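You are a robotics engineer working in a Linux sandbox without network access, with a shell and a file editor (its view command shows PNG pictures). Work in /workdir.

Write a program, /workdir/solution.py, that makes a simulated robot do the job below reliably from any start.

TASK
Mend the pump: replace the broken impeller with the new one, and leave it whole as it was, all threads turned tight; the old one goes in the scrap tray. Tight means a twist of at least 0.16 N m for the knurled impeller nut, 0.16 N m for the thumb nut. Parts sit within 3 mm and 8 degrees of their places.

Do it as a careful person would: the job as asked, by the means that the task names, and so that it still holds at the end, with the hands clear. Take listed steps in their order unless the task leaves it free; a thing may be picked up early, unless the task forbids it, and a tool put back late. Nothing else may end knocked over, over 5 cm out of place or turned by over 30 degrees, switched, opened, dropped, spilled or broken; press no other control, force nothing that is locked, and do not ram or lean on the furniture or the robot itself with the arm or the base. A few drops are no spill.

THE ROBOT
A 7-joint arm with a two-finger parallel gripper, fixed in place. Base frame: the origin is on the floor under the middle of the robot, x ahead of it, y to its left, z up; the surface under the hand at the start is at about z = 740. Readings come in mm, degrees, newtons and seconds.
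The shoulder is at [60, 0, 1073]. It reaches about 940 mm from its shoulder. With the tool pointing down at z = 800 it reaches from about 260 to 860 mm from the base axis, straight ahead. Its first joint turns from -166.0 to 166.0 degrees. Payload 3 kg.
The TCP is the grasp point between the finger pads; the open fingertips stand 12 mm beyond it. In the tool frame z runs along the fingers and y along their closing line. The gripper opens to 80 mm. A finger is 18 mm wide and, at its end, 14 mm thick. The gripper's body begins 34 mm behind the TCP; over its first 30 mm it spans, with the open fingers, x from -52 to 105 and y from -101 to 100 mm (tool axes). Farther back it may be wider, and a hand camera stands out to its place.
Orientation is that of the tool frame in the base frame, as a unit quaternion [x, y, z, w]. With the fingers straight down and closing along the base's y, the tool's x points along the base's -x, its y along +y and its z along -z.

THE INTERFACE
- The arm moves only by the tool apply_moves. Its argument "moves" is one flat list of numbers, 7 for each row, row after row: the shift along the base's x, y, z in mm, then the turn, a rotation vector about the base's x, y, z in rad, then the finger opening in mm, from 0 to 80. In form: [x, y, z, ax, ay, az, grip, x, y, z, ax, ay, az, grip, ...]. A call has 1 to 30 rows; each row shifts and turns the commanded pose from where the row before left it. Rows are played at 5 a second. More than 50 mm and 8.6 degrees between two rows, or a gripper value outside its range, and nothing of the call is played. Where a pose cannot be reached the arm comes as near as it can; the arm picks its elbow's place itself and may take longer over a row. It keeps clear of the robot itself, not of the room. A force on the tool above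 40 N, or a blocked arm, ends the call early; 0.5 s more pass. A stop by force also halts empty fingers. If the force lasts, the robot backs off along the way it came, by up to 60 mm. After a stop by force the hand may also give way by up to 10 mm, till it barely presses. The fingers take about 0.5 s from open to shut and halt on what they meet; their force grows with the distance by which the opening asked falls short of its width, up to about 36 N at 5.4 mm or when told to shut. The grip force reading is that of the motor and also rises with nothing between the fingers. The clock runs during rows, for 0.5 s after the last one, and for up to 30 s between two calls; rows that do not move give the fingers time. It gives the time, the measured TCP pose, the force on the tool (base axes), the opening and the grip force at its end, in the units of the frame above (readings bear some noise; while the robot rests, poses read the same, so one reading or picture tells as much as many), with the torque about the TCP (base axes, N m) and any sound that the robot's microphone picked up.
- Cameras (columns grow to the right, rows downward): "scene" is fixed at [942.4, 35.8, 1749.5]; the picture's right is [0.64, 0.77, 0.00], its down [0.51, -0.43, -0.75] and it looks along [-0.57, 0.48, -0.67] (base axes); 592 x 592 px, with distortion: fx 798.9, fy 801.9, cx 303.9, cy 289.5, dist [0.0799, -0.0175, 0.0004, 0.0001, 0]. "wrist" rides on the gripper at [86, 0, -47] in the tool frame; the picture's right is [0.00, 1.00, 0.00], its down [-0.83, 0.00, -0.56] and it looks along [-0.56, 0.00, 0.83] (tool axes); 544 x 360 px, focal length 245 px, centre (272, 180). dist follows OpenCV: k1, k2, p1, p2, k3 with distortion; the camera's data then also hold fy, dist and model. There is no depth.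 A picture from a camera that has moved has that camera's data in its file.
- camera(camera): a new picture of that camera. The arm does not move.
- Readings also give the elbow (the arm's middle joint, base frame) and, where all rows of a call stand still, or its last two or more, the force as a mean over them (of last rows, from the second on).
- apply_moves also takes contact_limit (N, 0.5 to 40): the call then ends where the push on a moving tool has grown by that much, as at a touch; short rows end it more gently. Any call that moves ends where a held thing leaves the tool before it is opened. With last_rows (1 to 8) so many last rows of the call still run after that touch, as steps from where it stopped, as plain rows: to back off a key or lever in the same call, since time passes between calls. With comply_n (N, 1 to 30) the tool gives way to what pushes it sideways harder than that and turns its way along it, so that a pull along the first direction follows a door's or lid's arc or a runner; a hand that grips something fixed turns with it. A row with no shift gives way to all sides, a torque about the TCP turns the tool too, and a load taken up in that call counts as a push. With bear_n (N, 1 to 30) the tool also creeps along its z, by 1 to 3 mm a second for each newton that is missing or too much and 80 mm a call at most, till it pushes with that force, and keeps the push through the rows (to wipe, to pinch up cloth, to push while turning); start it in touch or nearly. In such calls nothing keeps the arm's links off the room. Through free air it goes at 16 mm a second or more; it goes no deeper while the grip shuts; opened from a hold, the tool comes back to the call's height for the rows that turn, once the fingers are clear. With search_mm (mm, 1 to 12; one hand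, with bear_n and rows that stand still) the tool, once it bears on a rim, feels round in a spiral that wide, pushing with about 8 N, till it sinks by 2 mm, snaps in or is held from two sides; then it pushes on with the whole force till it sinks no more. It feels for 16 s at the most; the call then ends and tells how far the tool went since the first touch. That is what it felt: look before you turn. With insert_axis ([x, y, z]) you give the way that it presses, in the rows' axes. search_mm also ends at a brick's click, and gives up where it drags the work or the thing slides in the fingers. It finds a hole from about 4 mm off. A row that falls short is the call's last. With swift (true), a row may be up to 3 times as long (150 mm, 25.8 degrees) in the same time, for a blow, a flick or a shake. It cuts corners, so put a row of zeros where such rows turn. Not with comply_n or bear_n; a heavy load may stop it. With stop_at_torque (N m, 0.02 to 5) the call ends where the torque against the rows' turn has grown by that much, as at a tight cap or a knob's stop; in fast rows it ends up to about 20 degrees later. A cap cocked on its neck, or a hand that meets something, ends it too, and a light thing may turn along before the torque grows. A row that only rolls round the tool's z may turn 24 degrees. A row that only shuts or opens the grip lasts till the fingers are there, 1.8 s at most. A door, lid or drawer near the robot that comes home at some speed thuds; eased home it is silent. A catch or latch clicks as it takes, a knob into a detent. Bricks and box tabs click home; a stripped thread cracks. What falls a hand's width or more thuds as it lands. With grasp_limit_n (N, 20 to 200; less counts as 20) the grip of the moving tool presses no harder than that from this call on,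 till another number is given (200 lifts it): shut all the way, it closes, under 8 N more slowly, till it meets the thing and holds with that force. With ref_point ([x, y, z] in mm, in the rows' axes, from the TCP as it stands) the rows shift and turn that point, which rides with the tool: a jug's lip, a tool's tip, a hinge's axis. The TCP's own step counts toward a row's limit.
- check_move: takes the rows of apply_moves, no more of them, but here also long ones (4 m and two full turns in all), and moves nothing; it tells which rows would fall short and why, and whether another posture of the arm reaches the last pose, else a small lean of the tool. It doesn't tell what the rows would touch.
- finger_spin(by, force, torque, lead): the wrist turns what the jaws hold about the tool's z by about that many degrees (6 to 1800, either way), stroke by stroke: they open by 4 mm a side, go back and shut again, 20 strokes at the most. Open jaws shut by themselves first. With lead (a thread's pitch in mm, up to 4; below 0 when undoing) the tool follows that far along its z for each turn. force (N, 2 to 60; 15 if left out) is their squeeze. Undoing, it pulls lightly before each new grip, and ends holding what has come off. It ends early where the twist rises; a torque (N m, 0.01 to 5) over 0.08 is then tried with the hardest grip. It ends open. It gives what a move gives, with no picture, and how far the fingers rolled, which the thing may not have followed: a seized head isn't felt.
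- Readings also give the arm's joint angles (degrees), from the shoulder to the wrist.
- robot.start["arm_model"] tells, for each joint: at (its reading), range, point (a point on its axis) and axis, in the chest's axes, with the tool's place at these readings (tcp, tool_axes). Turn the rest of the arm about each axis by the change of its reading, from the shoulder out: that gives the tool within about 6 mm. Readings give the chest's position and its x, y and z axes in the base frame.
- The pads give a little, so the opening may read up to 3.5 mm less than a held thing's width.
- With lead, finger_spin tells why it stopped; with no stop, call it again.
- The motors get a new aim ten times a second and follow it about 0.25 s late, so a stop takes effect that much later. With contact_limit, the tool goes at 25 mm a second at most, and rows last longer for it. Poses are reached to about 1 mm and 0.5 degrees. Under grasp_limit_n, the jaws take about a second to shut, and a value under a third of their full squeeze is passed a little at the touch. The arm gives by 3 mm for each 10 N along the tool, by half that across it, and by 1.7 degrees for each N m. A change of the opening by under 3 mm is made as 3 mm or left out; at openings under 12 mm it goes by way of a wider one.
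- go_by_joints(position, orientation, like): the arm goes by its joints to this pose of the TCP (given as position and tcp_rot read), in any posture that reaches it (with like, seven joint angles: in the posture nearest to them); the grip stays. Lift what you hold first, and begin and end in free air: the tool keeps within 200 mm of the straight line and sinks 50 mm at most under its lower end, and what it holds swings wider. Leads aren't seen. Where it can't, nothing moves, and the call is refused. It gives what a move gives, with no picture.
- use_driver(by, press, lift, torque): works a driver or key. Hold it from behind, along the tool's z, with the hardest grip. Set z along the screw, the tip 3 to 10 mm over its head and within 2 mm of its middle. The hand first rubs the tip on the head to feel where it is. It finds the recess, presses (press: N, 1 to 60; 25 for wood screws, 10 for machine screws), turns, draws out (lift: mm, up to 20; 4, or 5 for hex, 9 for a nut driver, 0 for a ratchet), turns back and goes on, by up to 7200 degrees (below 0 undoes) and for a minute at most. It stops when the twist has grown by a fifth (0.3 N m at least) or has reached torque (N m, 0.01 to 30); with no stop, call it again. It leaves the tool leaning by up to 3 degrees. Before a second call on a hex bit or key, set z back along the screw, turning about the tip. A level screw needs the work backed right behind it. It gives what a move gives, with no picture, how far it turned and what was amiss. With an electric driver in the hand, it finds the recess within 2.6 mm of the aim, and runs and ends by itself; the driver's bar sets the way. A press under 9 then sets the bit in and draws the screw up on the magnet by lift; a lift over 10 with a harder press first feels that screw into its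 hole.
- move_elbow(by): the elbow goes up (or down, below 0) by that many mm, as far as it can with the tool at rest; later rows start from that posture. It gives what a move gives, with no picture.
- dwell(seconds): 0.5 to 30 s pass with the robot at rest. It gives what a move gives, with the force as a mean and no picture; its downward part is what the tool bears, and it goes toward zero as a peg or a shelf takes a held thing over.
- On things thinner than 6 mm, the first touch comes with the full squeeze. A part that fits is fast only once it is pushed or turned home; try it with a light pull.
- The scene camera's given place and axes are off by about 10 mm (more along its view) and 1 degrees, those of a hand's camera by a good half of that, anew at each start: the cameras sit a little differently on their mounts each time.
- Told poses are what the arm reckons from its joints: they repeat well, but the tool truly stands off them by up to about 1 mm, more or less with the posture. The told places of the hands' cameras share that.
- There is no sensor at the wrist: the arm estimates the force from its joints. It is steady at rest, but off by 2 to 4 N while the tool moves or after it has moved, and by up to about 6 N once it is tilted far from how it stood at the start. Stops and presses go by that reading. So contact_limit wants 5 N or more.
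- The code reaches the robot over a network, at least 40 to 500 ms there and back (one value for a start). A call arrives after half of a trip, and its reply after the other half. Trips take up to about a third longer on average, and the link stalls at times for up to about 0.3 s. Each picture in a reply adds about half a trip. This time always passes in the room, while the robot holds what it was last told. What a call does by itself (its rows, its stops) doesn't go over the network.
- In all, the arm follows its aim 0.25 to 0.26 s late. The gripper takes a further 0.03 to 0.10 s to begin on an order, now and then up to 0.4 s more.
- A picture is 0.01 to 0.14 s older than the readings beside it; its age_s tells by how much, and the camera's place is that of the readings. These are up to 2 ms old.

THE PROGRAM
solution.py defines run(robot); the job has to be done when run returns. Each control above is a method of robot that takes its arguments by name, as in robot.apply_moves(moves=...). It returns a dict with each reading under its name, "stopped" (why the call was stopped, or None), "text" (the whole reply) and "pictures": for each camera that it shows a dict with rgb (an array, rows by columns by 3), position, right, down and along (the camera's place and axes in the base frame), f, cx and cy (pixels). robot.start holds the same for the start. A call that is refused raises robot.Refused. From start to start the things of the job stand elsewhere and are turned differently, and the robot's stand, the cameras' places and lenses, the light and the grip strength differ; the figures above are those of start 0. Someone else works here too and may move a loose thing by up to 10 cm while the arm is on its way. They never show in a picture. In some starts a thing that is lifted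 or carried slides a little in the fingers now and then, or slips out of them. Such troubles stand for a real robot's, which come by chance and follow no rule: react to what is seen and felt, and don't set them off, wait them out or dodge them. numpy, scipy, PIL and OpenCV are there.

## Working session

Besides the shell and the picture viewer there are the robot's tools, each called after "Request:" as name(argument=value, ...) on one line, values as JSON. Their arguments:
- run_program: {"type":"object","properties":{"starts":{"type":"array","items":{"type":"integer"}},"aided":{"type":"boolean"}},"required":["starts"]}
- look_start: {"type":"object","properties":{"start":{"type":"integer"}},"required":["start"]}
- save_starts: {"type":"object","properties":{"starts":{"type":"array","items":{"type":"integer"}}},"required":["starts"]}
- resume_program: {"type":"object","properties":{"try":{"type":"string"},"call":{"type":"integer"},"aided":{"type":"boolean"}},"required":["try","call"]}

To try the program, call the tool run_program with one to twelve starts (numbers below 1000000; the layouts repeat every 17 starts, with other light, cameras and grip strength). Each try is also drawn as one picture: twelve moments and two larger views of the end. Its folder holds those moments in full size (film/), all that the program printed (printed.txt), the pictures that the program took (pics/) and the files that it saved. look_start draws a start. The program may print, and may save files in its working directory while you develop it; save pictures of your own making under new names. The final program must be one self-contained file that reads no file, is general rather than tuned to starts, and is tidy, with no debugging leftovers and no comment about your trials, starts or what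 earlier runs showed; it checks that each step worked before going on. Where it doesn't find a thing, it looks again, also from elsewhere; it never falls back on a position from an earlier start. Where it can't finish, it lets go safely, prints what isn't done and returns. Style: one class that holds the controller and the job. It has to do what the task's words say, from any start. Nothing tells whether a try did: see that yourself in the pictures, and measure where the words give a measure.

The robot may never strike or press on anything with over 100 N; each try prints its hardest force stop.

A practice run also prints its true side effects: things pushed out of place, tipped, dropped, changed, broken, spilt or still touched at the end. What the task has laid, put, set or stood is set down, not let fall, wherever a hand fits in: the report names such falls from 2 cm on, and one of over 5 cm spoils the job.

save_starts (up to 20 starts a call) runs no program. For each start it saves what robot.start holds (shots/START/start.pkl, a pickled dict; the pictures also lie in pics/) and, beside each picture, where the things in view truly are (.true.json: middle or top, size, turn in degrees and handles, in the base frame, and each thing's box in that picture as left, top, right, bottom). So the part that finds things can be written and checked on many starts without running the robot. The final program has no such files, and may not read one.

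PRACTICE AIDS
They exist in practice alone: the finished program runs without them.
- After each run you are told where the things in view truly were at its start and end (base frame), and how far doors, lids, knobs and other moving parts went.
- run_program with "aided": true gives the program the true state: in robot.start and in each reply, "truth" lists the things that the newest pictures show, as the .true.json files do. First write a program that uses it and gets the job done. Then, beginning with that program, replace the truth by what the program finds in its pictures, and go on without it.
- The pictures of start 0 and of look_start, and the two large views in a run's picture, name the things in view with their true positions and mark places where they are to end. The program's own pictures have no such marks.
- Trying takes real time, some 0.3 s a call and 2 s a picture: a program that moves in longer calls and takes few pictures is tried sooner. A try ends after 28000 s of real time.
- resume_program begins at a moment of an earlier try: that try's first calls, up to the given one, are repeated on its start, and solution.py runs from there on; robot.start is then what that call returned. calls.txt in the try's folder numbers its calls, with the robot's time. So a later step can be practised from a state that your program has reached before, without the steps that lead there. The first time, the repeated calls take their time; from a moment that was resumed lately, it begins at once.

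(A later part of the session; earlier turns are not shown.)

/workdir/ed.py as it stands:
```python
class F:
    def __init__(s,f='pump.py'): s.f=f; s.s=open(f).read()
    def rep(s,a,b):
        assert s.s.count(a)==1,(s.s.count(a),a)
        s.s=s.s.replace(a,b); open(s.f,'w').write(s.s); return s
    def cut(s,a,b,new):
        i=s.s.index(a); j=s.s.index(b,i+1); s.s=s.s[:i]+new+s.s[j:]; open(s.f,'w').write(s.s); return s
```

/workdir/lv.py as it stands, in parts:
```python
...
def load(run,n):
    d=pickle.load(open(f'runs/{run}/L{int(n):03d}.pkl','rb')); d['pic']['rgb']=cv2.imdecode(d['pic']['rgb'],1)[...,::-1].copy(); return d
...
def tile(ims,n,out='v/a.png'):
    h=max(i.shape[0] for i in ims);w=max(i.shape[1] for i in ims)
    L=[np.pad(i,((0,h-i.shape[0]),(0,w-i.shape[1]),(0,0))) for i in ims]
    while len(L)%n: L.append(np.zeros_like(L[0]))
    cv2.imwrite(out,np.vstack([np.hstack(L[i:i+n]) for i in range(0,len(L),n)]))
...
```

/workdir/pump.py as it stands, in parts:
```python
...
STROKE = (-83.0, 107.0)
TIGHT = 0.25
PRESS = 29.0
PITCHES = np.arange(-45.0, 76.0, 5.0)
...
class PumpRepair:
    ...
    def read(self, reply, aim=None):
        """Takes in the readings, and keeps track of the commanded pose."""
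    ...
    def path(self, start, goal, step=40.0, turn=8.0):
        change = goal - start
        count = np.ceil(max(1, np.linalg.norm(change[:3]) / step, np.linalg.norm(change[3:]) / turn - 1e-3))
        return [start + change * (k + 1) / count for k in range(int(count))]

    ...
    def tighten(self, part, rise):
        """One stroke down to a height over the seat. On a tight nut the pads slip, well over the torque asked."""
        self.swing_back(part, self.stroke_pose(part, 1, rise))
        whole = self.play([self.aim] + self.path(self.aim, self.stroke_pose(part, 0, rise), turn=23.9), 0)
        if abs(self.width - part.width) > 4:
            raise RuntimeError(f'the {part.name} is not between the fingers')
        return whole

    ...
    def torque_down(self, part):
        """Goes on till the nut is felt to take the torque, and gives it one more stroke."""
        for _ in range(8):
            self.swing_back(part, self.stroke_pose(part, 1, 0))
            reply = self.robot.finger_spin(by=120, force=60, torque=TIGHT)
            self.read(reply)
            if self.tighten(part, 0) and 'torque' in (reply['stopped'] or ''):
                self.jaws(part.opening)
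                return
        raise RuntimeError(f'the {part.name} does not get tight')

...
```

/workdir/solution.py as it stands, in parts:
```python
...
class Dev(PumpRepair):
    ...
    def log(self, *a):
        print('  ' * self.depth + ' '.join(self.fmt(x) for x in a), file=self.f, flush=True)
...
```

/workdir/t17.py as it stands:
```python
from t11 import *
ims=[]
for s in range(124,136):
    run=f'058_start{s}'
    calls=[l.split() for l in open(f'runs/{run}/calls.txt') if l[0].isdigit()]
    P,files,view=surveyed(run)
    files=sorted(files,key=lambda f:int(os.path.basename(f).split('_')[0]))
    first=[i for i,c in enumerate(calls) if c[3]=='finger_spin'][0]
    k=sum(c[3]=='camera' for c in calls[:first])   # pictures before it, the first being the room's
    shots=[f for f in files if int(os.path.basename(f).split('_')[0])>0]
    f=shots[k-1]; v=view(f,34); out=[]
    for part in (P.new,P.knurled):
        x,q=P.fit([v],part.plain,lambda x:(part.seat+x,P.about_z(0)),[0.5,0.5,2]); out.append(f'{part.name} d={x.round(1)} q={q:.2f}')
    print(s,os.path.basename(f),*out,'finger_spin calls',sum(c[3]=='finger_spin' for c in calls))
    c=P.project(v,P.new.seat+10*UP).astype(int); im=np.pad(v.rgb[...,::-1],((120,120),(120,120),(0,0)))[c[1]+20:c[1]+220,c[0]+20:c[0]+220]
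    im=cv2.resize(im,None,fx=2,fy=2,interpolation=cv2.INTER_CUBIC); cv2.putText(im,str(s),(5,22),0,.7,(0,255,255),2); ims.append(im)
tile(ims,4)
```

Request:
resume_program(try="060_start127", call=661, aided=true)

```text
start 127: the program ran to its end; ended at 1747 s after 102 calls; force stops 0; side effects: none; picture: runs/063_start127/film.png
truly, at the start (base frame, mm): new impeller middle [257.0, 452.0, 753.0], turned 115.0 degrees; suction plate middle [50.0, 615.0, 815.0], turned 0.0 degrees; strainer cage middle [50.0, 615.0, 831.0], turned 0.0 degrees; thumb nut middle [50.0, 669.0, 845.0], turned 0.0 degrees; thumb nut middle [3.0, 588.0, 845.0], turned 0.0 degrees; thumb nut middle [97.0, 588.0, 845.0], turned 0.0 degrees; scrap top [245.0, 662.0, 744.0], turned -105.0 degrees; scrap tray middle [245.0, 662.0, 755.0], turned -105.0 degrees
truly, at the end (base frame, mm): suction plate middle [50.0, 614.0, 815.0], turned 0.0 degrees; strainer cage middle [50.0, 615.0, 831.0], turned 0.0 degrees; knurled impeller nut middle [50.0, 615.0, 821.0], turned 114.0 degrees; thumb nut middle [50.0, 669.0, 845.0], turned -79.0 degrees; thumb nut middle [3.0, 588.0, 845.0], turned 112.0 degrees; thumb nut middle [97.0, 588.0, 845.0], turned 109.0 degrees; broken impeller middle [243.0, 664.0, 757.0], turned -66.0 degrees; scrap top [245.0, 662.0, 744.0], turned -105.0 degrees; scrap tray middle [245.0, 662.0, 755.0], turned -105.0 degrees; leaflet middle [164.0, 933.0, 873.0], turned -8.0 degrees
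thumb nut 1 before truth [50.0, 669.0, 838.0] yaw -79.0
   0.17 rolled 0.0 stop truth [50.0, 669.0, 838.0] yaw -79.0
   0.21 rolled 1.0 stop truth [50.0, 669.0, 838.0] yaw -79.0
   0.25 rolled 0.0 stop truth [50.0, 669.0, 838.0] yaw -79.0
thumb nut 2 before truth [3.0, 588.0, 838.0] yaw 112.0
   0.17 rolled 0.0 stop truth [3.0, 588.0, 838.0] yaw 112.0
   0.21 rolled 1.0 stop truth [3.0, 588.0, 838.0] yaw 112.0
   0.25 rolled 1.0 stop truth [3.0, 588.0, 838.0] yaw 112.0
thumb nut 3 before truth [97.0, 588.0, 838.0] yaw 108.0
   0.17 rolled 2.0 stop truth [97.0, 588.0, 838.0] yaw 109.0
   0.21 rolled 1.0 stop truth [97.0, 588.0, 838.0] yaw 109.0
   0.25 rolled 2.0 stop truth [97.0, 588.0, 838.0] yaw 109.0
t 1746.4 pics 95 calls 763
```

Request:
resume_program(try="060_start32", call=656, aided=true)

```text
start 32: the program ran to its end; ended at 1670 s after 106 calls; force stops 0; side effects: none; picture: runs/064_start32/film.png
truly, at the start (base frame, mm): new impeller middle [291.0, 583.0, 753.0], turned -8.0 degrees; suction plate middle [150.0, 665.0, 815.0], turned 0.0 degrees; strainer cage middle [150.0, 665.0, 831.0], turned 0.0 degrees; thumb nut middle [150.0, 719.0, 845.0], turned 0.0 degrees; thumb nut middle [103.0, 638.0, 845.0], turned 0.0 degrees; thumb nut middle [197.0, 638.0, 845.0], turned 0.0 degrees; scrap top [375.0, 769.0, 744.0], turned 16.0 degrees
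truly, at the end (base frame, mm): suction plate middle [151.0, 666.0, 815.0], turned 0.0 degrees; strainer cage middle [151.0, 666.0, 831.0], turned 0.0 degrees; thumb nut middle [150.0, 719.0, 845.0], turned 94.0 degrees; thumb nut middle [103.0, 638.0, 845.0], turned 112.0 degrees; thumb nut middle [197.0, 638.0, 845.0], turned -113.0 degrees; broken impeller middle [371.0, 757.0, 757.0], turned -13.0 degrees; scrap top [375.0, 769.0, 744.0], turned 16.0 degrees; scrap tray middle [375.0, 769.0, 755.0], turned 16.0 degrees; leaflet middle [95.0, 981.0, 873.0], turned 6.0 degrees
thumb nut 1 before truth [150.0, 719.0, 838.0] yaw 95.0
   0.17 rolled 0.0 stop truth [150.0, 719.0, 838.0] yaw 94.0
   0.21 rolled 1.0 stop truth [150.0, 719.0, 838.0] yaw 94.0
   0.25 rolled 0.0 stop truth [150.0, 719.0, 838.0] yaw 94.0
thumb nut 2 before truth [103.0, 638.0, 838.0] yaw 112.0
   0.17 rolled 0.0 stop truth [103.0, 638.0, 838.0] yaw 112.0
   0.21 rolled 1.0 stop truth [103.0, 638.0, 838.0] yaw 112.0
   0.25 rolled 2.0 stop truth [103.0, 638.0, 838.0] yaw 112.0
thumb nut 3 before truth [197.0, 638.0, 838.0] yaw -113.0
   0.17 rolled 0.0 stop truth [197.0, 638.0, 838.0] yaw -113.0
   0.21 rolled 1.0 stop truth [197.0, 638.0, 838.0] yaw -113.0
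   0.25 rolled 2.0 stop truth [197.0, 638.0, 838.0] yaw -113.0
t 1669.4 pics 86 calls 762
```

```bash
cd /workdir && cp pump.py solution.py && python3 - <<'E'
import re,glob,numpy as np
seen={}
for f in sorted(glob.glob('runs/0[2-6]*_start*/log.txt')):
    g=[float(x) for x in re.findall(r' a-?190 g0 .*? gf (\S+)',open(f).read())]
    if g: seen[int(f.split('start')[1].split('/')[0])]=round(float(np.median(g)),1)
print(sorted(seen.items(),key=lambda kv:kv[1]))
for d in sorted(glob.glob('runs/0[45][458]_start1??')): 
    n=open(d+'/calls.txt').read().count('finger_spin')
    if n!=7: print(d,n)
E
```

```text
[(28, 27.9), (122, 28.0), (103, 29.0), (27, 30.0), (14, 30.1), (8, 30.9), (1, 31.0), (15, 31.0), (11, 32.0), (39, 32.0), (128, 32.0), (42, 32.1), (17, 33.0), (105, 33.0), (7, 34.0), (2, 35.0), (36, 35.0), (9, 35.9), (13, 36.0), (6, 36.0), (0, 36.0), (5, 36.0), (23, 36.0), (34, 36.0), (12, 37.0), (29, 37.0), (40, 37.0), (127, 37.0), (31, 38.0), (38, 38.0), (44, 38.0), (102, 38.9), (4, 39.0), (46, 39.0), (33, 39.9), (26, 40.0), (10, 40.1), (16, 40.9), (3, 42.0), (107, 42.0), (32, 44.0)]
runs/054_start105 0
runs/054_start107 0
runs/055_start122 0
```

```bash
cd /workdir && python3 - <<'E'
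from ed import F
f=F('pump.py')
f.rep("TIGHT = 0.25\n","TORQUES = np.linspace(0.25, 0.19, 8)\n")
f.rep('''        """Goes on till the nut is felt to take the torque, and gives it one more stroke."""
        for _ in range(8):
''','''        """Goes on till the nut is felt to take a torque well over the one needed, and gives it one more stroke."""
        for torque in TORQUES:
''')
f.rep("torque=TIGHT)","torque=float(torque))")
f.rep("On a tight nut the pads slip, well over the torque asked.","On a tight nut the pads slip, well over the torque needed.")
E
grep -n TIGHT pump.py; awk 'length>120' pump.py; cp pump.py solution.py; cp pump.py pump_v7.py; python3 -c "import solution"; diff pump_v6.py solution.py; grep -n -i "truth\|open(\|pickle\|debug\|start [0-9]" solution.py
```

```text
25c25
< TIGHT = 0.25
---
> TORQUES = np.linspace(0.25, 0.19, 8)
1141c1141,1142
<         return self.hand(part.seat + (part.hold + rise) * UP, self.bearing(part.seat) + STROKE[end])
---
>         """The pose at one end of a stroke, never so low that the fingertips rub on what lies under the nut."""
>         return self.hand(part.seat + (part.hold + max(rise, 1.4)) * UP, self.bearing(part.seat) + STROKE[end])
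1173c1174
<         """One stroke down to a height over the seat. On a tight nut the pads slip, well over the torque asked."""
---
>         """One stroke down to a height over the seat. On a tight nut the pads slip, well over the torque needed."""
1188,1189c1189,1190
<         """Goes on till the nut is felt to take the torque, and gives it one more stroke."""
<         for _ in range(8):
---
>         """Goes on till the nut is felt to take a torque well over the one needed, and gives it one more stroke."""
>         for torque in TORQUES:
1191c1192
<             reply = self.robot.finger_spin(by=120, force=60, torque=TIGHT)
---
>             reply = self.robot.finger_spin(by=120, force=60, torque=float(torque))
```

Request:
run_program(starts=[136,137,138,139,140,141,142,143,144,145,146,147])

```text
start 136: the program ran to its end; ended at 1335 s after 676 calls; force stops 0; side effects: none; picture: runs/065_start136/film.png
truly, at the start (base frame, mm): new impeller middle [315.0, 517.0, 753.0], turned 45.0 degrees; suction plate middle [200.0, 665.0, 815.0], turned 0.0 degrees; strainer cage middle [200.0, 665.0, 831.0], turned 0.0 degrees; thumb nut middle [200.0, 719.0, 845.0], turned 0.0 degrees; thumb nut middle [153.0, 638.0, 845.0], turned 0.0 degrees; thumb nut middle [247.0, 638.0, 845.0], turned 0.0 degrees; scrap top [395.0, 687.0, 744.0], turned -63.0 degrees; scrap tray middle [395.0, 687.0, 755.0], turned -63.0 degrees
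truly, at the end (base frame, mm): suction plate middle [200.0, 665.0, 815.0], turned 0.0 degrees; strainer cage middle [200.0, 665.0, 831.0], turned 0.0 degrees; thumb nut middle [200.0, 719.0, 845.0], turned 94.0 degrees; thumb nut middle [153.0, 638.0, 845.0], turned 33.0 degrees; thumb nut middle [247.0, 638.0, 845.0], turned 111.0 degrees; broken impeller middle [394.0, 688.0, 757.0], turned 64.0 degrees; scrap top [395.0, 687.0, 744.0], turned -63.0 degrees; scrap tray middle [395.0, 687.0, 755.0], turned -63.0 degrees; leaflet middle [288.0, 994.0, 873.0], turned -8.0 degrees
Trying again: the strainer cage slipped out of the fingers.
Trying again: the suction plate slipped out of the fingers.
The pump is mended, and the broken impeller lies in the scrap tray.

start 137: the program ran to its end; ended at 1294 s after 644 calls; force stops 0; side effects: none; picture: runs/065_start137/film.png
truly, at the start (base frame, mm): new impeller middle [336.0, 539.0, 753.0], turned -78.0 degrees; suction plate middle [0.0, 615.0, 815.0], turned 0.0 degrees; strainer cage middle [0.0, 615.0, 831.0], turned 0.0 degrees; thumb nut middle [0.0, 669.0, 845.0], turned 0.0 degrees; thumb nut middle [-47.0, 588.0, 845.0], turned 0.0 degrees; thumb nut middle [47.0, 588.0, 845.0], turned 0.0 degrees; scrap top [186.0, 565.0, 744.0], turned -19.0 degrees; scrap tray middle [186.0, 565.0, 755.0], turned -19.0 degrees
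truly, at the end (base frame, mm): suction plate middle [0.0, 615.0, 815.0], turned 0.0 degrees; strainer cage middle [0.0, 616.0, 831.0], turned 0.0 degrees; thumb nut middle [0.0, 669.0, 845.0], turned 113.0 degrees; thumb nut middle [-47.0, 588.0, 845.0], turned 110.0 degrees; thumb nut middle [47.0, 588.0, 845.0], turned 113.0 degrees; broken impeller middle [188.0, 565.0, 757.0], turned 118.0 degrees; scrap top [186.0, 565.0, 744.0], turned -19.0 degrees; leaflet middle [103.0, 870.0, 873.0], turned 8.0 degrees; scrap tray middle [186.0, 565.0, 755.0], turned -19.0 degrees
Trying again: the impeller nut slipped out of the fingers.
The pump is mended, and the broken impeller lies in the scrap tray.

start 138: the program ran to its end; ended at 1403 s after 639 calls; force stops 0; side effects: none; picture: runs/065_start138/film.png
truly, at the start (base frame, mm): new impeller middle [182.0, 569.0, 753.0], turned 136.0 degrees; suction plate middle [50.0, 715.0, 815.0], turned 0.0 degrees; strainer cage middle [50.0, 715.0, 831.0], turned 0.0 degrees; thumb nut middle [50.0, 769.0, 845.0], turned 0.0 degrees; thumb nut middle [3.0, 688.0, 845.0], turned 0.0 degrees; thumb nut middle [97.0, 688.0, 845.0], turned 0.0 degrees; scrap top [254.0, 759.0, 744.0], turned -177.0 degrees
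truly, at the end (base frame, mm): suction plate middle [49.0, 715.0, 815.0], turned 0.0 degrees; strainer cage middle [50.0, 716.0, 831.0], turned 0.0 degrees; thumb nut middle [50.0, 769.0, 845.0], turned 110.0 degrees; thumb nut middle [3.0, 688.0, 845.0], turned 111.0 degrees; thumb nut middle [97.0, 688.0, 845.0], turned 110.0 degrees; broken impeller middle [252.0, 750.0, 757.0], turned 35.0 degrees; scrap top [254.0, 759.0, 744.0], turned -177.0 degrees; leaflet middle [142.0, 1004.0, 873.0], turned 12.0 degrees; scrap tray middle [254.0, 759.0, 755.0], turned -177.0 degrees
The pump is mended, and the broken impeller lies in the scrap tray.

start 139: the program ran to its end; ended at 1447 s after 688 calls; force stops 0; side effects: none; picture: runs/065_start139/film.png
truly, at the start (base frame, mm): new impeller middle [393.0, 600.0, 753.0], turned 91.0 degrees; suction plate middle [200.0, 715.0, 815.0], turned 0.0 degrees; strainer cage middle [200.0, 715.0, 831.0], turned 0.0 degrees; thumb nut middle [200.0, 769.0, 845.0], turned 0.0 degrees; thumb nut middle [153.0, 688.0, 845.0], turned 0.0 degrees; thumb nut middle [247.0, 688.0, 845.0], turned 0.0 degrees; scrap top [396.0, 786.0, 744.0], turned -29.0 degrees
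truly, at the end (base frame, mm): suction plate middle [200.0, 715.0, 815.0], turned 0.0 degrees; strainer cage middle [201.0, 716.0, 831.0], turned 0.0 degrees; thumb nut middle [200.0, 769.0, 845.0], turned 178.0 degrees; thumb nut middle [153.0, 688.0, 845.0], turned 80.0 degrees; thumb nut middle [247.0, 688.0, 845.0], turned 113.0 degrees; broken impeller middle [393.0, 773.0, 757.0], turned 148.0 degrees; scrap top [396.0, 786.0, 744.0], turned -29.0 degrees; scrap tray middle [396.0, 786.0, 755.0], turned -29.0 degrees; leaflet middle [335.0, 1036.0, 873.0], turned 1.0 degrees
Trying again: the strainer cage slipped out of the fingers.
Trying again: the thumb nut 1 slipped out of the fingers.
The pump is mended, and the broken impeller lies in the scrap tray.

start 140: the program ran to its end; ended at 1148 s after 605 calls; force stops 0; side effects: rw foot on the floor; picture: runs/065_start140/film.png
truly, at the start (base frame, mm): new impeller middle [317.0, 569.0, 753.0], turned 128.0 degrees; suction plate middle [150.0, 665.0, 815.0], turned 0.0 degrees; strainer cage middle [150.0, 665.0, 831.0], turned 0.0 degrees; thumb nut middle [150.0, 719.0, 845.0], turned 0.0 degrees; thumb nut middle [103.0, 638.0, 845.0], turned 0.0 degrees; thumb nut middle [197.0, 638.0, 845.0], turned 0.0 degrees; scrap top [384.0, 739.0, 744.0], turned -4.0 degrees
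truly, at the end (base frame, mm): suction plate middle [150.0, 665.0, 815.0], turned 0.0 degrees; strainer cage middle [150.0, 666.0, 831.0], turned 0.0 degrees; thumb nut middle [13.0, 689.0, 747.0], turned 112.0 degrees; thumb nut middle [25.0, 531.0, 747.0], turned -7.0 degrees; broken impeller middle [381.0, 727.0, 757.0], turned 26.0 degrees; scrap top [384.0, 739.0, 744.0], turned -4.0 degrees; leaflet middle [248.0, 922.0, 873.0], turned -1.0 degrees
Trying again: the thumb nut 1 slipped out of the fingers.
Trying again: the thumb nut 3 slipped out of the fingers.
Stopped: the thumb nut 3 is nowhere to be seen. Not done: fit the thumb nut 3; fit the thumb nut 2; fit the thumb nut 1; retighten the thumb nut 3; retighten the thumb nut 2; retighten the thumb nut 1.

start 141: the program ran to its end; ended at 1385 s after 703 calls; force stops 0; side effects: none; picture: runs/065_start141/film.png
truly, at the start (base frame, mm): new impeller middle [264.0, 509.0, 753.0], turned 27.0 degrees; suction plate middle [100.0, 615.0, 815.0], turned 0.0 degrees; strainer cage middle [100.0, 615.0, 831.0], turned 0.0 degrees; thumb nut middle [100.0, 669.0, 845.0], turned 0.0 degrees; thumb nut middle [53.0, 588.0, 845.0], turned 0.0 degrees; thumb nut middle [147.0, 588.0, 845.0], turned 0.0 degrees; scrap top [295.0, 667.0, 744.0], turned 25.0 degrees; scrap tray middle [295.0, 667.0, 755.0], turned 25.0 degrees
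truly, at the end (base frame, mm): suction plate middle [101.0, 615.0, 815.0], turned 0.0 degrees; strainer cage middle [100.0, 616.0, 831.0], turned 0.0 degrees; thumb nut middle [100.0, 669.0, 845.0], turned 120.0 degrees; thumb nut middle [53.0, 588.0, 845.0], turned 107.0 degrees; thumb nut middle [147.0, 588.0, 845.0], turned 113.0 degrees; broken impeller middle [296.0, 669.0, 757.0], turned 70.0 degrees; scrap top [295.0, 667.0, 744.0], turned 25.0 degrees; leaflet middle [15.0, 922.0, 873.0], turned 12.0 degrees; scrap tray middle [295.0, 667.0, 755.0], turned 25.0 degrees
Trying again: the suction plate slipped out of the fingers.
The pump is mended, and the broken impeller lies in the scrap tray.

start 142: the program ran to its end; ended at 1375 s after 653 calls; force stops 0; side effects: none; picture: runs/065_start142/film.png
truly, at the start (base frame, mm): new impeller middle [124.0, 760.0, 753.0], turned 17.0 degrees; suction plate middle [50.0, 615.0, 815.0], turned 0.0 degrees; strainer cage middle [50.0, 615.0, 831.0], turned 0.0 degrees; thumb nut middle [50.0, 669.0, 845.0], turned 0.0 degrees; thumb nut middle [3.0, 588.0, 845.0], turned 0.0 degrees; thumb nut middle [97.0, 588.0, 845.0], turned 0.0 degrees; scrap top [292.0, 619.0, 744.0], turned 121.0 degrees; scrap tray middle [292.0, 619.0, 755.0], turned 121.0 degrees
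truly, at the end (base frame, mm): suction plate middle [50.0, 616.0, 815.0], turned 0.0 degrees; strainer cage middle [50.0, 616.0, 831.0], turned 0.0 degrees; thumb nut middle [50.0, 669.0, 845.0], turned 92.0 degrees; thumb nut middle [3.0, 588.0, 845.0], turned 110.0 degrees; thumb nut middle [97.0, 588.0, 845.0], turned 108.0 degrees; broken impeller middle [292.0, 620.0, 757.0], turned 70.0 degrees; scrap top [292.0, 619.0, 744.0], turned 121.0 degrees; leaflet middle [141.0, 951.0, 873.0], turned -2.0 degrees; scrap tray middle [292.0, 619.0, 755.0], turned 121.0 degrees
Trying again: the new impeller needs a new grip.
The pump is mended, and the broken impeller lies in the scrap tray.

start 143: the program ran to its end; ended at 1313 s after 623 calls; force stops 0; side effects: none; picture: runs/065_start143/film.png
truly, at the start (base frame, mm): new impeller middle [244.0, 584.0, 753.0], turned 44.0 degrees; suction plate middle [150.0, 715.0, 815.0], turned 0.0 degrees; strainer cage middle [150.0, 715.0, 831.0], turned 0.0 degrees; thumb nut middle [150.0, 769.0, 845.0], turned 0.0 degrees; thumb nut middle [103.0, 688.0, 845.0], turned 0.0 degrees; thumb nut middle [197.0, 688.0, 845.0], turned 0.0 degrees; scrap top [352.0, 743.0, 744.0], turned -21.0 degrees
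truly, at the end (base frame, mm): suction plate middle [150.0, 714.0, 815.0], turned 0.0 degrees; strainer cage middle [150.0, 715.0, 831.0], turned 0.0 degrees; thumb nut middle [150.0, 769.0, 845.0], turned 106.0 degrees; thumb nut middle [103.0, 688.0, 845.0], turned 60.0 degrees; thumb nut middle [197.0, 688.0, 845.0], turned 105.0 degrees; broken impeller middle [347.0, 731.0, 757.0], turned 9.0 degrees; scrap top [352.0, 743.0, 744.0], turned -21.0 degrees; leaflet middle [198.0, 1029.0, 873.0], turned 4.0 degrees; scrap tray middle [352.0, 743.0, 755.0], turned -21.0 degrees
The pump is mended, and the broken impeller lies in the scrap tray.

start 144: the program ran to its end; ended at 1390 s after 639 calls; force stops 0; side effects: none; picture: runs/065_start144/film.png
truly, at the start (base frame, mm): new impeller middle [257.0, 452.0, 753.0], turned 115.0 degrees; suction plate middle [50.0, 615.0, 815.0], turned 0.0 degrees; strainer cage middle [50.0, 615.0, 831.0], turned 0.0 degrees; thumb nut middle [50.0, 669.0, 845.0], turned 0.0 degrees; thumb nut middle [3.0, 588.0, 845.0], turned 0.0 degrees; thumb nut middle [97.0, 588.0, 845.0], turned 0.0 degrees; scrap top [245.0, 662.0, 744.0], turned -105.0 degrees; scrap tray middle [245.0, 662.0, 755.0], turned -105.0 degrees
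truly, at the end (base frame, mm): suction plate middle [50.0, 615.0, 815.0], turned 0.0 degrees; strainer cage middle [50.0, 616.0, 831.0], turned 0.0 degrees; thumb nut middle [50.0, 669.0, 845.0], turned 122.0 degrees; thumb nut middle [3.0, 588.0, 845.0], turned 109.0 degrees; thumb nut middle [97.0, 588.0, 845.0], turned 109.0 degrees; broken impeller middle [244.0, 662.0, 757.0], turned 35.0 degrees; scrap top [245.0, 662.0, 744.0], turned -105.0 degrees; scrap tray middle [245.0, 662.0, 755.0], turned -105.0 degrees; leaflet middle [164.0, 933.0, 873.0], turned -8.0 degrees
The pump is mended, and the broken impeller lies in the scrap tray.

start 145: the program ran to its end; ended at 1394 s after 640 calls; force stops 1, the hardest at 40 N; side effects: none; picture: runs/065_start145/film.png
truly, at the start (base frame, mm): new impeller middle [411.0, 507.0, 753.0], turned 38.0 degrees; suction plate middle [470.0, 329.0, 815.0], turned -45.0 degrees; strainer cage middle [470.0, 329.0, 831.0], turned -45.0 degrees; thumb nut middle [508.0, 367.0, 845.0], turned -45.0 degrees; thumb nut middle [418.0, 343.0, 845.0], turned -45.0 degrees; thumb nut middle [484.0, 277.0, 845.0], turned -45.0 degrees; scrap top [695.0, 106.0, 744.0], turned 20.0 degrees; scrap tray middle [695.0, 106.0, 755.0], turned 20.0 degrees
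truly, at the end (base frame, mm): suction plate middle [470.0, 329.0, 815.0], turned -45.0 degrees; strainer cage middle [471.0, 329.0, 831.0], turned -45.0 degrees; thumb nut middle [508.0, 367.0, 845.0], turned 63.0 degrees; thumb nut middle [418.0, 343.0, 845.0], turned 65.0 degrees; thumb nut middle [484.0, 277.0, 845.0], turned 66.0 degrees; broken impeller middle [695.0, 109.0, 757.0], turned -31.0 degrees; scrap top [695.0, 106.0, 744.0], turned 20.0 degrees; leaflet middle [715.0, 468.0, 873.0], turned -53.0 degrees; scrap tray middle [695.0, 106.0, 755.0], turned 20.0 degrees
Trying again: the broken impeller slipped out of the fingers.
The pump is mended, and the broken impeller lies in the scrap tray.

start 146: the program ran to its end; ended at 1214 s after 624 calls; force stops 0; side effects: none; picture: runs/065_start146/film.png
truly, at the start (base frame, mm): new impeller middle [313.0, 490.0, 753.0], turned 179.0 degrees; suction plate middle [200.0, 615.0, 815.0], turned 0.0 degrees; strainer cage middle [200.0, 615.0, 831.0], turned 0.0 degrees; thumb nut middle [200.0, 669.0, 845.0], turned 0.0 degrees; thumb nut middle [153.0, 588.0, 845.0], turned 0.0 degrees; thumb nut middle [247.0, 588.0, 845.0], turned 0.0 degrees; scrap top [363.0, 632.0, 744.0], turned 0.0 degrees; scrap tray middle [363.0, 632.0, 755.0], turned 0.0 degrees
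truly, at the end (base frame, mm): suction plate middle [200.0, 616.0, 815.0], turned 0.0 degrees; strainer cage middle [200.0, 616.0, 831.0], turned 0.0 degrees; thumb nut middle [200.0, 669.0, 845.0], turned 115.0 degrees; thumb nut middle [153.0, 588.0, 845.0], turned 115.0 degrees; thumb nut middle [247.0, 588.0, 845.0], turned 114.0 degrees; broken impeller middle [360.0, 632.0, 757.0], turned 64.0 degrees; scrap top [363.0, 632.0, 744.0], turned 1.0 degrees; leaflet middle [233.0, 904.0, 873.0], turned 10.0 degrees; scrap tray middle [363.0, 632.0, 755.0], turned 1.0 degrees
The pump is mended, and the broken impeller lies in the scrap tray.

start 147: the program ran to its end; ended at 1495 s after 628 calls; force stops 0; side effects: none; picture: runs/065_start147/film.png
truly, at the start (base frame, mm): new impeller middle [221.0, 496.0, 753.0], turned -159.0 degrees; suction plate middle [100.0, 665.0, 815.0], turned 0.0 degrees; strainer cage middle [100.0, 665.0, 831.0], turned 0.0 degrees; thumb nut middle [100.0, 719.0, 845.0], turned 0.0 degrees; thumb nut middle [53.0, 638.0, 845.0], turned 0.0 degrees; thumb nut middle [147.0, 638.0, 845.0], turned 0.0 degrees; scrap top [305.0, 653.0, 744.0], turned 125.0 degrees
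truly, at the end (base frame, mm): suction plate middle [101.0, 666.0, 815.0], turned 0.0 degrees; strainer cage middle [101.0, 665.0, 831.0], turned 0.0 degrees; thumb nut middle [100.0, 719.0, 845.0], turned 106.0 degrees; thumb nut middle [53.0, 638.0, 845.0], turned 110.0 degrees; thumb nut middle [147.0, 638.0, 845.0], turned 98.0 degrees; broken impeller middle [305.0, 653.0, 757.0], turned 68.0 degrees; scrap top [305.0, 653.0, 744.0], turned 125.0 degrees; leaflet middle [217.0, 965.0, 873.0], turned 2.0 degrees; scrap tray middle [305.0, 653.0, 755.0], turned 125.0 degrees
The pump is mended, and the broken impeller lies in the scrap tray.
```

```bash
cd /workdir && awk '{printf "%s:%s%s ", $1, substr($4,1,1), ($4=="apply_moves"? sprintf("%.1f",$2-p):"@" $2); p=$2}' runs/065_start140/calls.txt | tr ' ' '\n' | sed -n '460,530p' | tr '\n' ' '; python3 - <<'E'
import cv2,numpy as np,glob,os,json
from lv import tile
run='065_start140'
calls=[l.split() for l in open(f'runs/{run}/calls.txt') if l[0].isdigit()]
shots=sorted((f for f in glob.glob(f'runs/{run}/pics/*_wrist.png') if int(os.path.basename(f).split('_')[0])>0),key=lambda f:int(os.path.basename(f).split('_')[0]))
d=[i for i,c in enumerate(calls) if c[3]=='dwell']; print('\ndwells',[calls[i][:2] for i in d])
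k=sum(c[3]=='camera' for c in calls[:d[1]])-1
ims=[]
for f in shots[k-2:k+4]:
    im=cv2.imread(f); j=json.load(open(f[:-4]+'.json')); print(os.path.basename(f),np.round(j['position'])); cv2.putText(im,os.path.basename(f),(5,22),0,.7,(0,255,255),2); ims.append(im)
tile(ims,3,'v/b.png')
E
sed -i "s/for s in range(124,136):/for s in range(136,148):/; s/058_start/065_start/" t17.py; python3 t17.py; python3 - <<'E'
import cv2,numpy as np,glob
from lv import tile
ims=[]
for s in range(136,148):
    im=cv2.imread(f'runs/065_start{s}/film.png'); c=im[600:,120:520].copy(); cv2.putText(c,str(s),(5,22),0,.7,(0,255,255),2); ims.append(c)
tile(ims,4,'v/ends.png')
E
```

```text
460:a3.1 461:c@819.7 462:a3.1 463:c@822.8 464:a3.1 465:c@825.9 466:a11.6 467:a1.8 468:c@839.4 469:a3.0 470:c@842.5 471:a3.0 472:c@845.6 473:a3.0 474:c@848.7 475:a11.4 476:a1.6 477:c@861.8 478:a3.0 479:c@864.9 480:a3.1 481:c@868.0 482:a3.1 483:c@871.1 484:a11.6 485:c@882.8 486:a3.1 487:c@885.9 488:a3.1 489:c@889.0 490:a3.1 491:c@892.2 492:a11.3 493:a2.0 494:c@905.6 495:a3.1 496:c@908.7 497:a3.1 498:c@911.9 499:a3.1 500:c@915.1 501:a11.2 502:a0.8 503:c@927.1 504:c@927.3 505:a3.0 506:c@930.4 507:c@930.6 508:a3.0 509:c@933.9 510:a3.1 511:c@937.0 512:c@937.1 513:c@937.3 514:a11.5 515:a1.8 516:c@950.7 517:c@950.8 518:a3.2 519:c@954.1 520:a3.0 521:c@957.2 522:a3.1 523:c@960.4 524:a11.2 525:a1.8 526:c@973.5 527:a3.0 528:c@976.6 529:a3.0 530:c@979.7 
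dwells [['67', '118.1'], ['446', '785.6'], ['602', '1145.6']]
489_wrist.png [273. 491. 877.]
495_wrist.png [316. 475. 802.]
502_wrist.png [126. 621. 988.]
504_wrist.png [188. 517. 988.]
506_wrist.png [292. 580. 988.]
508_wrist.png [229. 684. 988.]
136 474_wrist.png new impeller d=[0.2 0.6 0.3] q=0.67 impeller nut d=[ 0.2 -0.  -0.2] q=0.88 finger_spin calls 7
137 452_wrist.png new impeller d=[-0.2  0.   0.3] q=0.72 impeller nut d=[-0.3 -0.2 -0.8] q=0.81 finger_spin calls 7
138 436_wrist.png new impeller d=[0.1 0.6 0.1] q=0.73 impeller nut d=[ 0.1  0.  -0.2] q=0.83 finger_spin calls 7
139 445_wrist.png new impeller d=[0.4 0.5 0.1] q=0.67 impeller nut d=[ 0.3  0.  -0.2] q=0.85 finger_spin calls 7
140 448_wrist.png new impeller d=[-0.   0.6  0.4] q=0.69 impeller nut d=[-0.1  0.   0.2] q=0.89 finger_spin calls 1
141 445_wrist.png new impeller d=[-0.   0.5  0.1] q=0.65 impeller nut d=[-0.1 -0.1 -0.4] q=0.82 finger_spin calls 7
142 458_wrist.png new impeller d=[0.  0.2 0.9] q=0.72 impeller nut d=[ 0.  -0.  -0.3] q=0.82 finger_spin calls 7
143 425_wrist.png new impeller d=[-0.2  0.4  0.5] q=0.72 impeller nut d=[-0.2 -0.  -0. ] q=0.80 finger_spin calls 7
144 450_wrist.png new impeller d=[-0.2  0.5  0.6] q=0.67 impeller nut d=[-0.1 -0.   0.3] q=0.80 finger_spin calls 7
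145 451_wrist.png new impeller d=[0.4 0.3 0.1] q=0.68 impeller nut d=[ 0.  -0.1 -0.4] q=0.87 finger_spin calls 7
146 427_wrist.png new impeller d=[0.1 0.1 0.4] q=0.64 impeller nut d=[-0.1 -0.1 -0.8] q=0.77 finger_spin calls 7
147 438_wrist.png new impeller d=[-0.3  0.4 -0. ] q=0.65 impeller nut d=[-0.3 -0.1 -0.3] q=0.86 finger_spin calls 7
```

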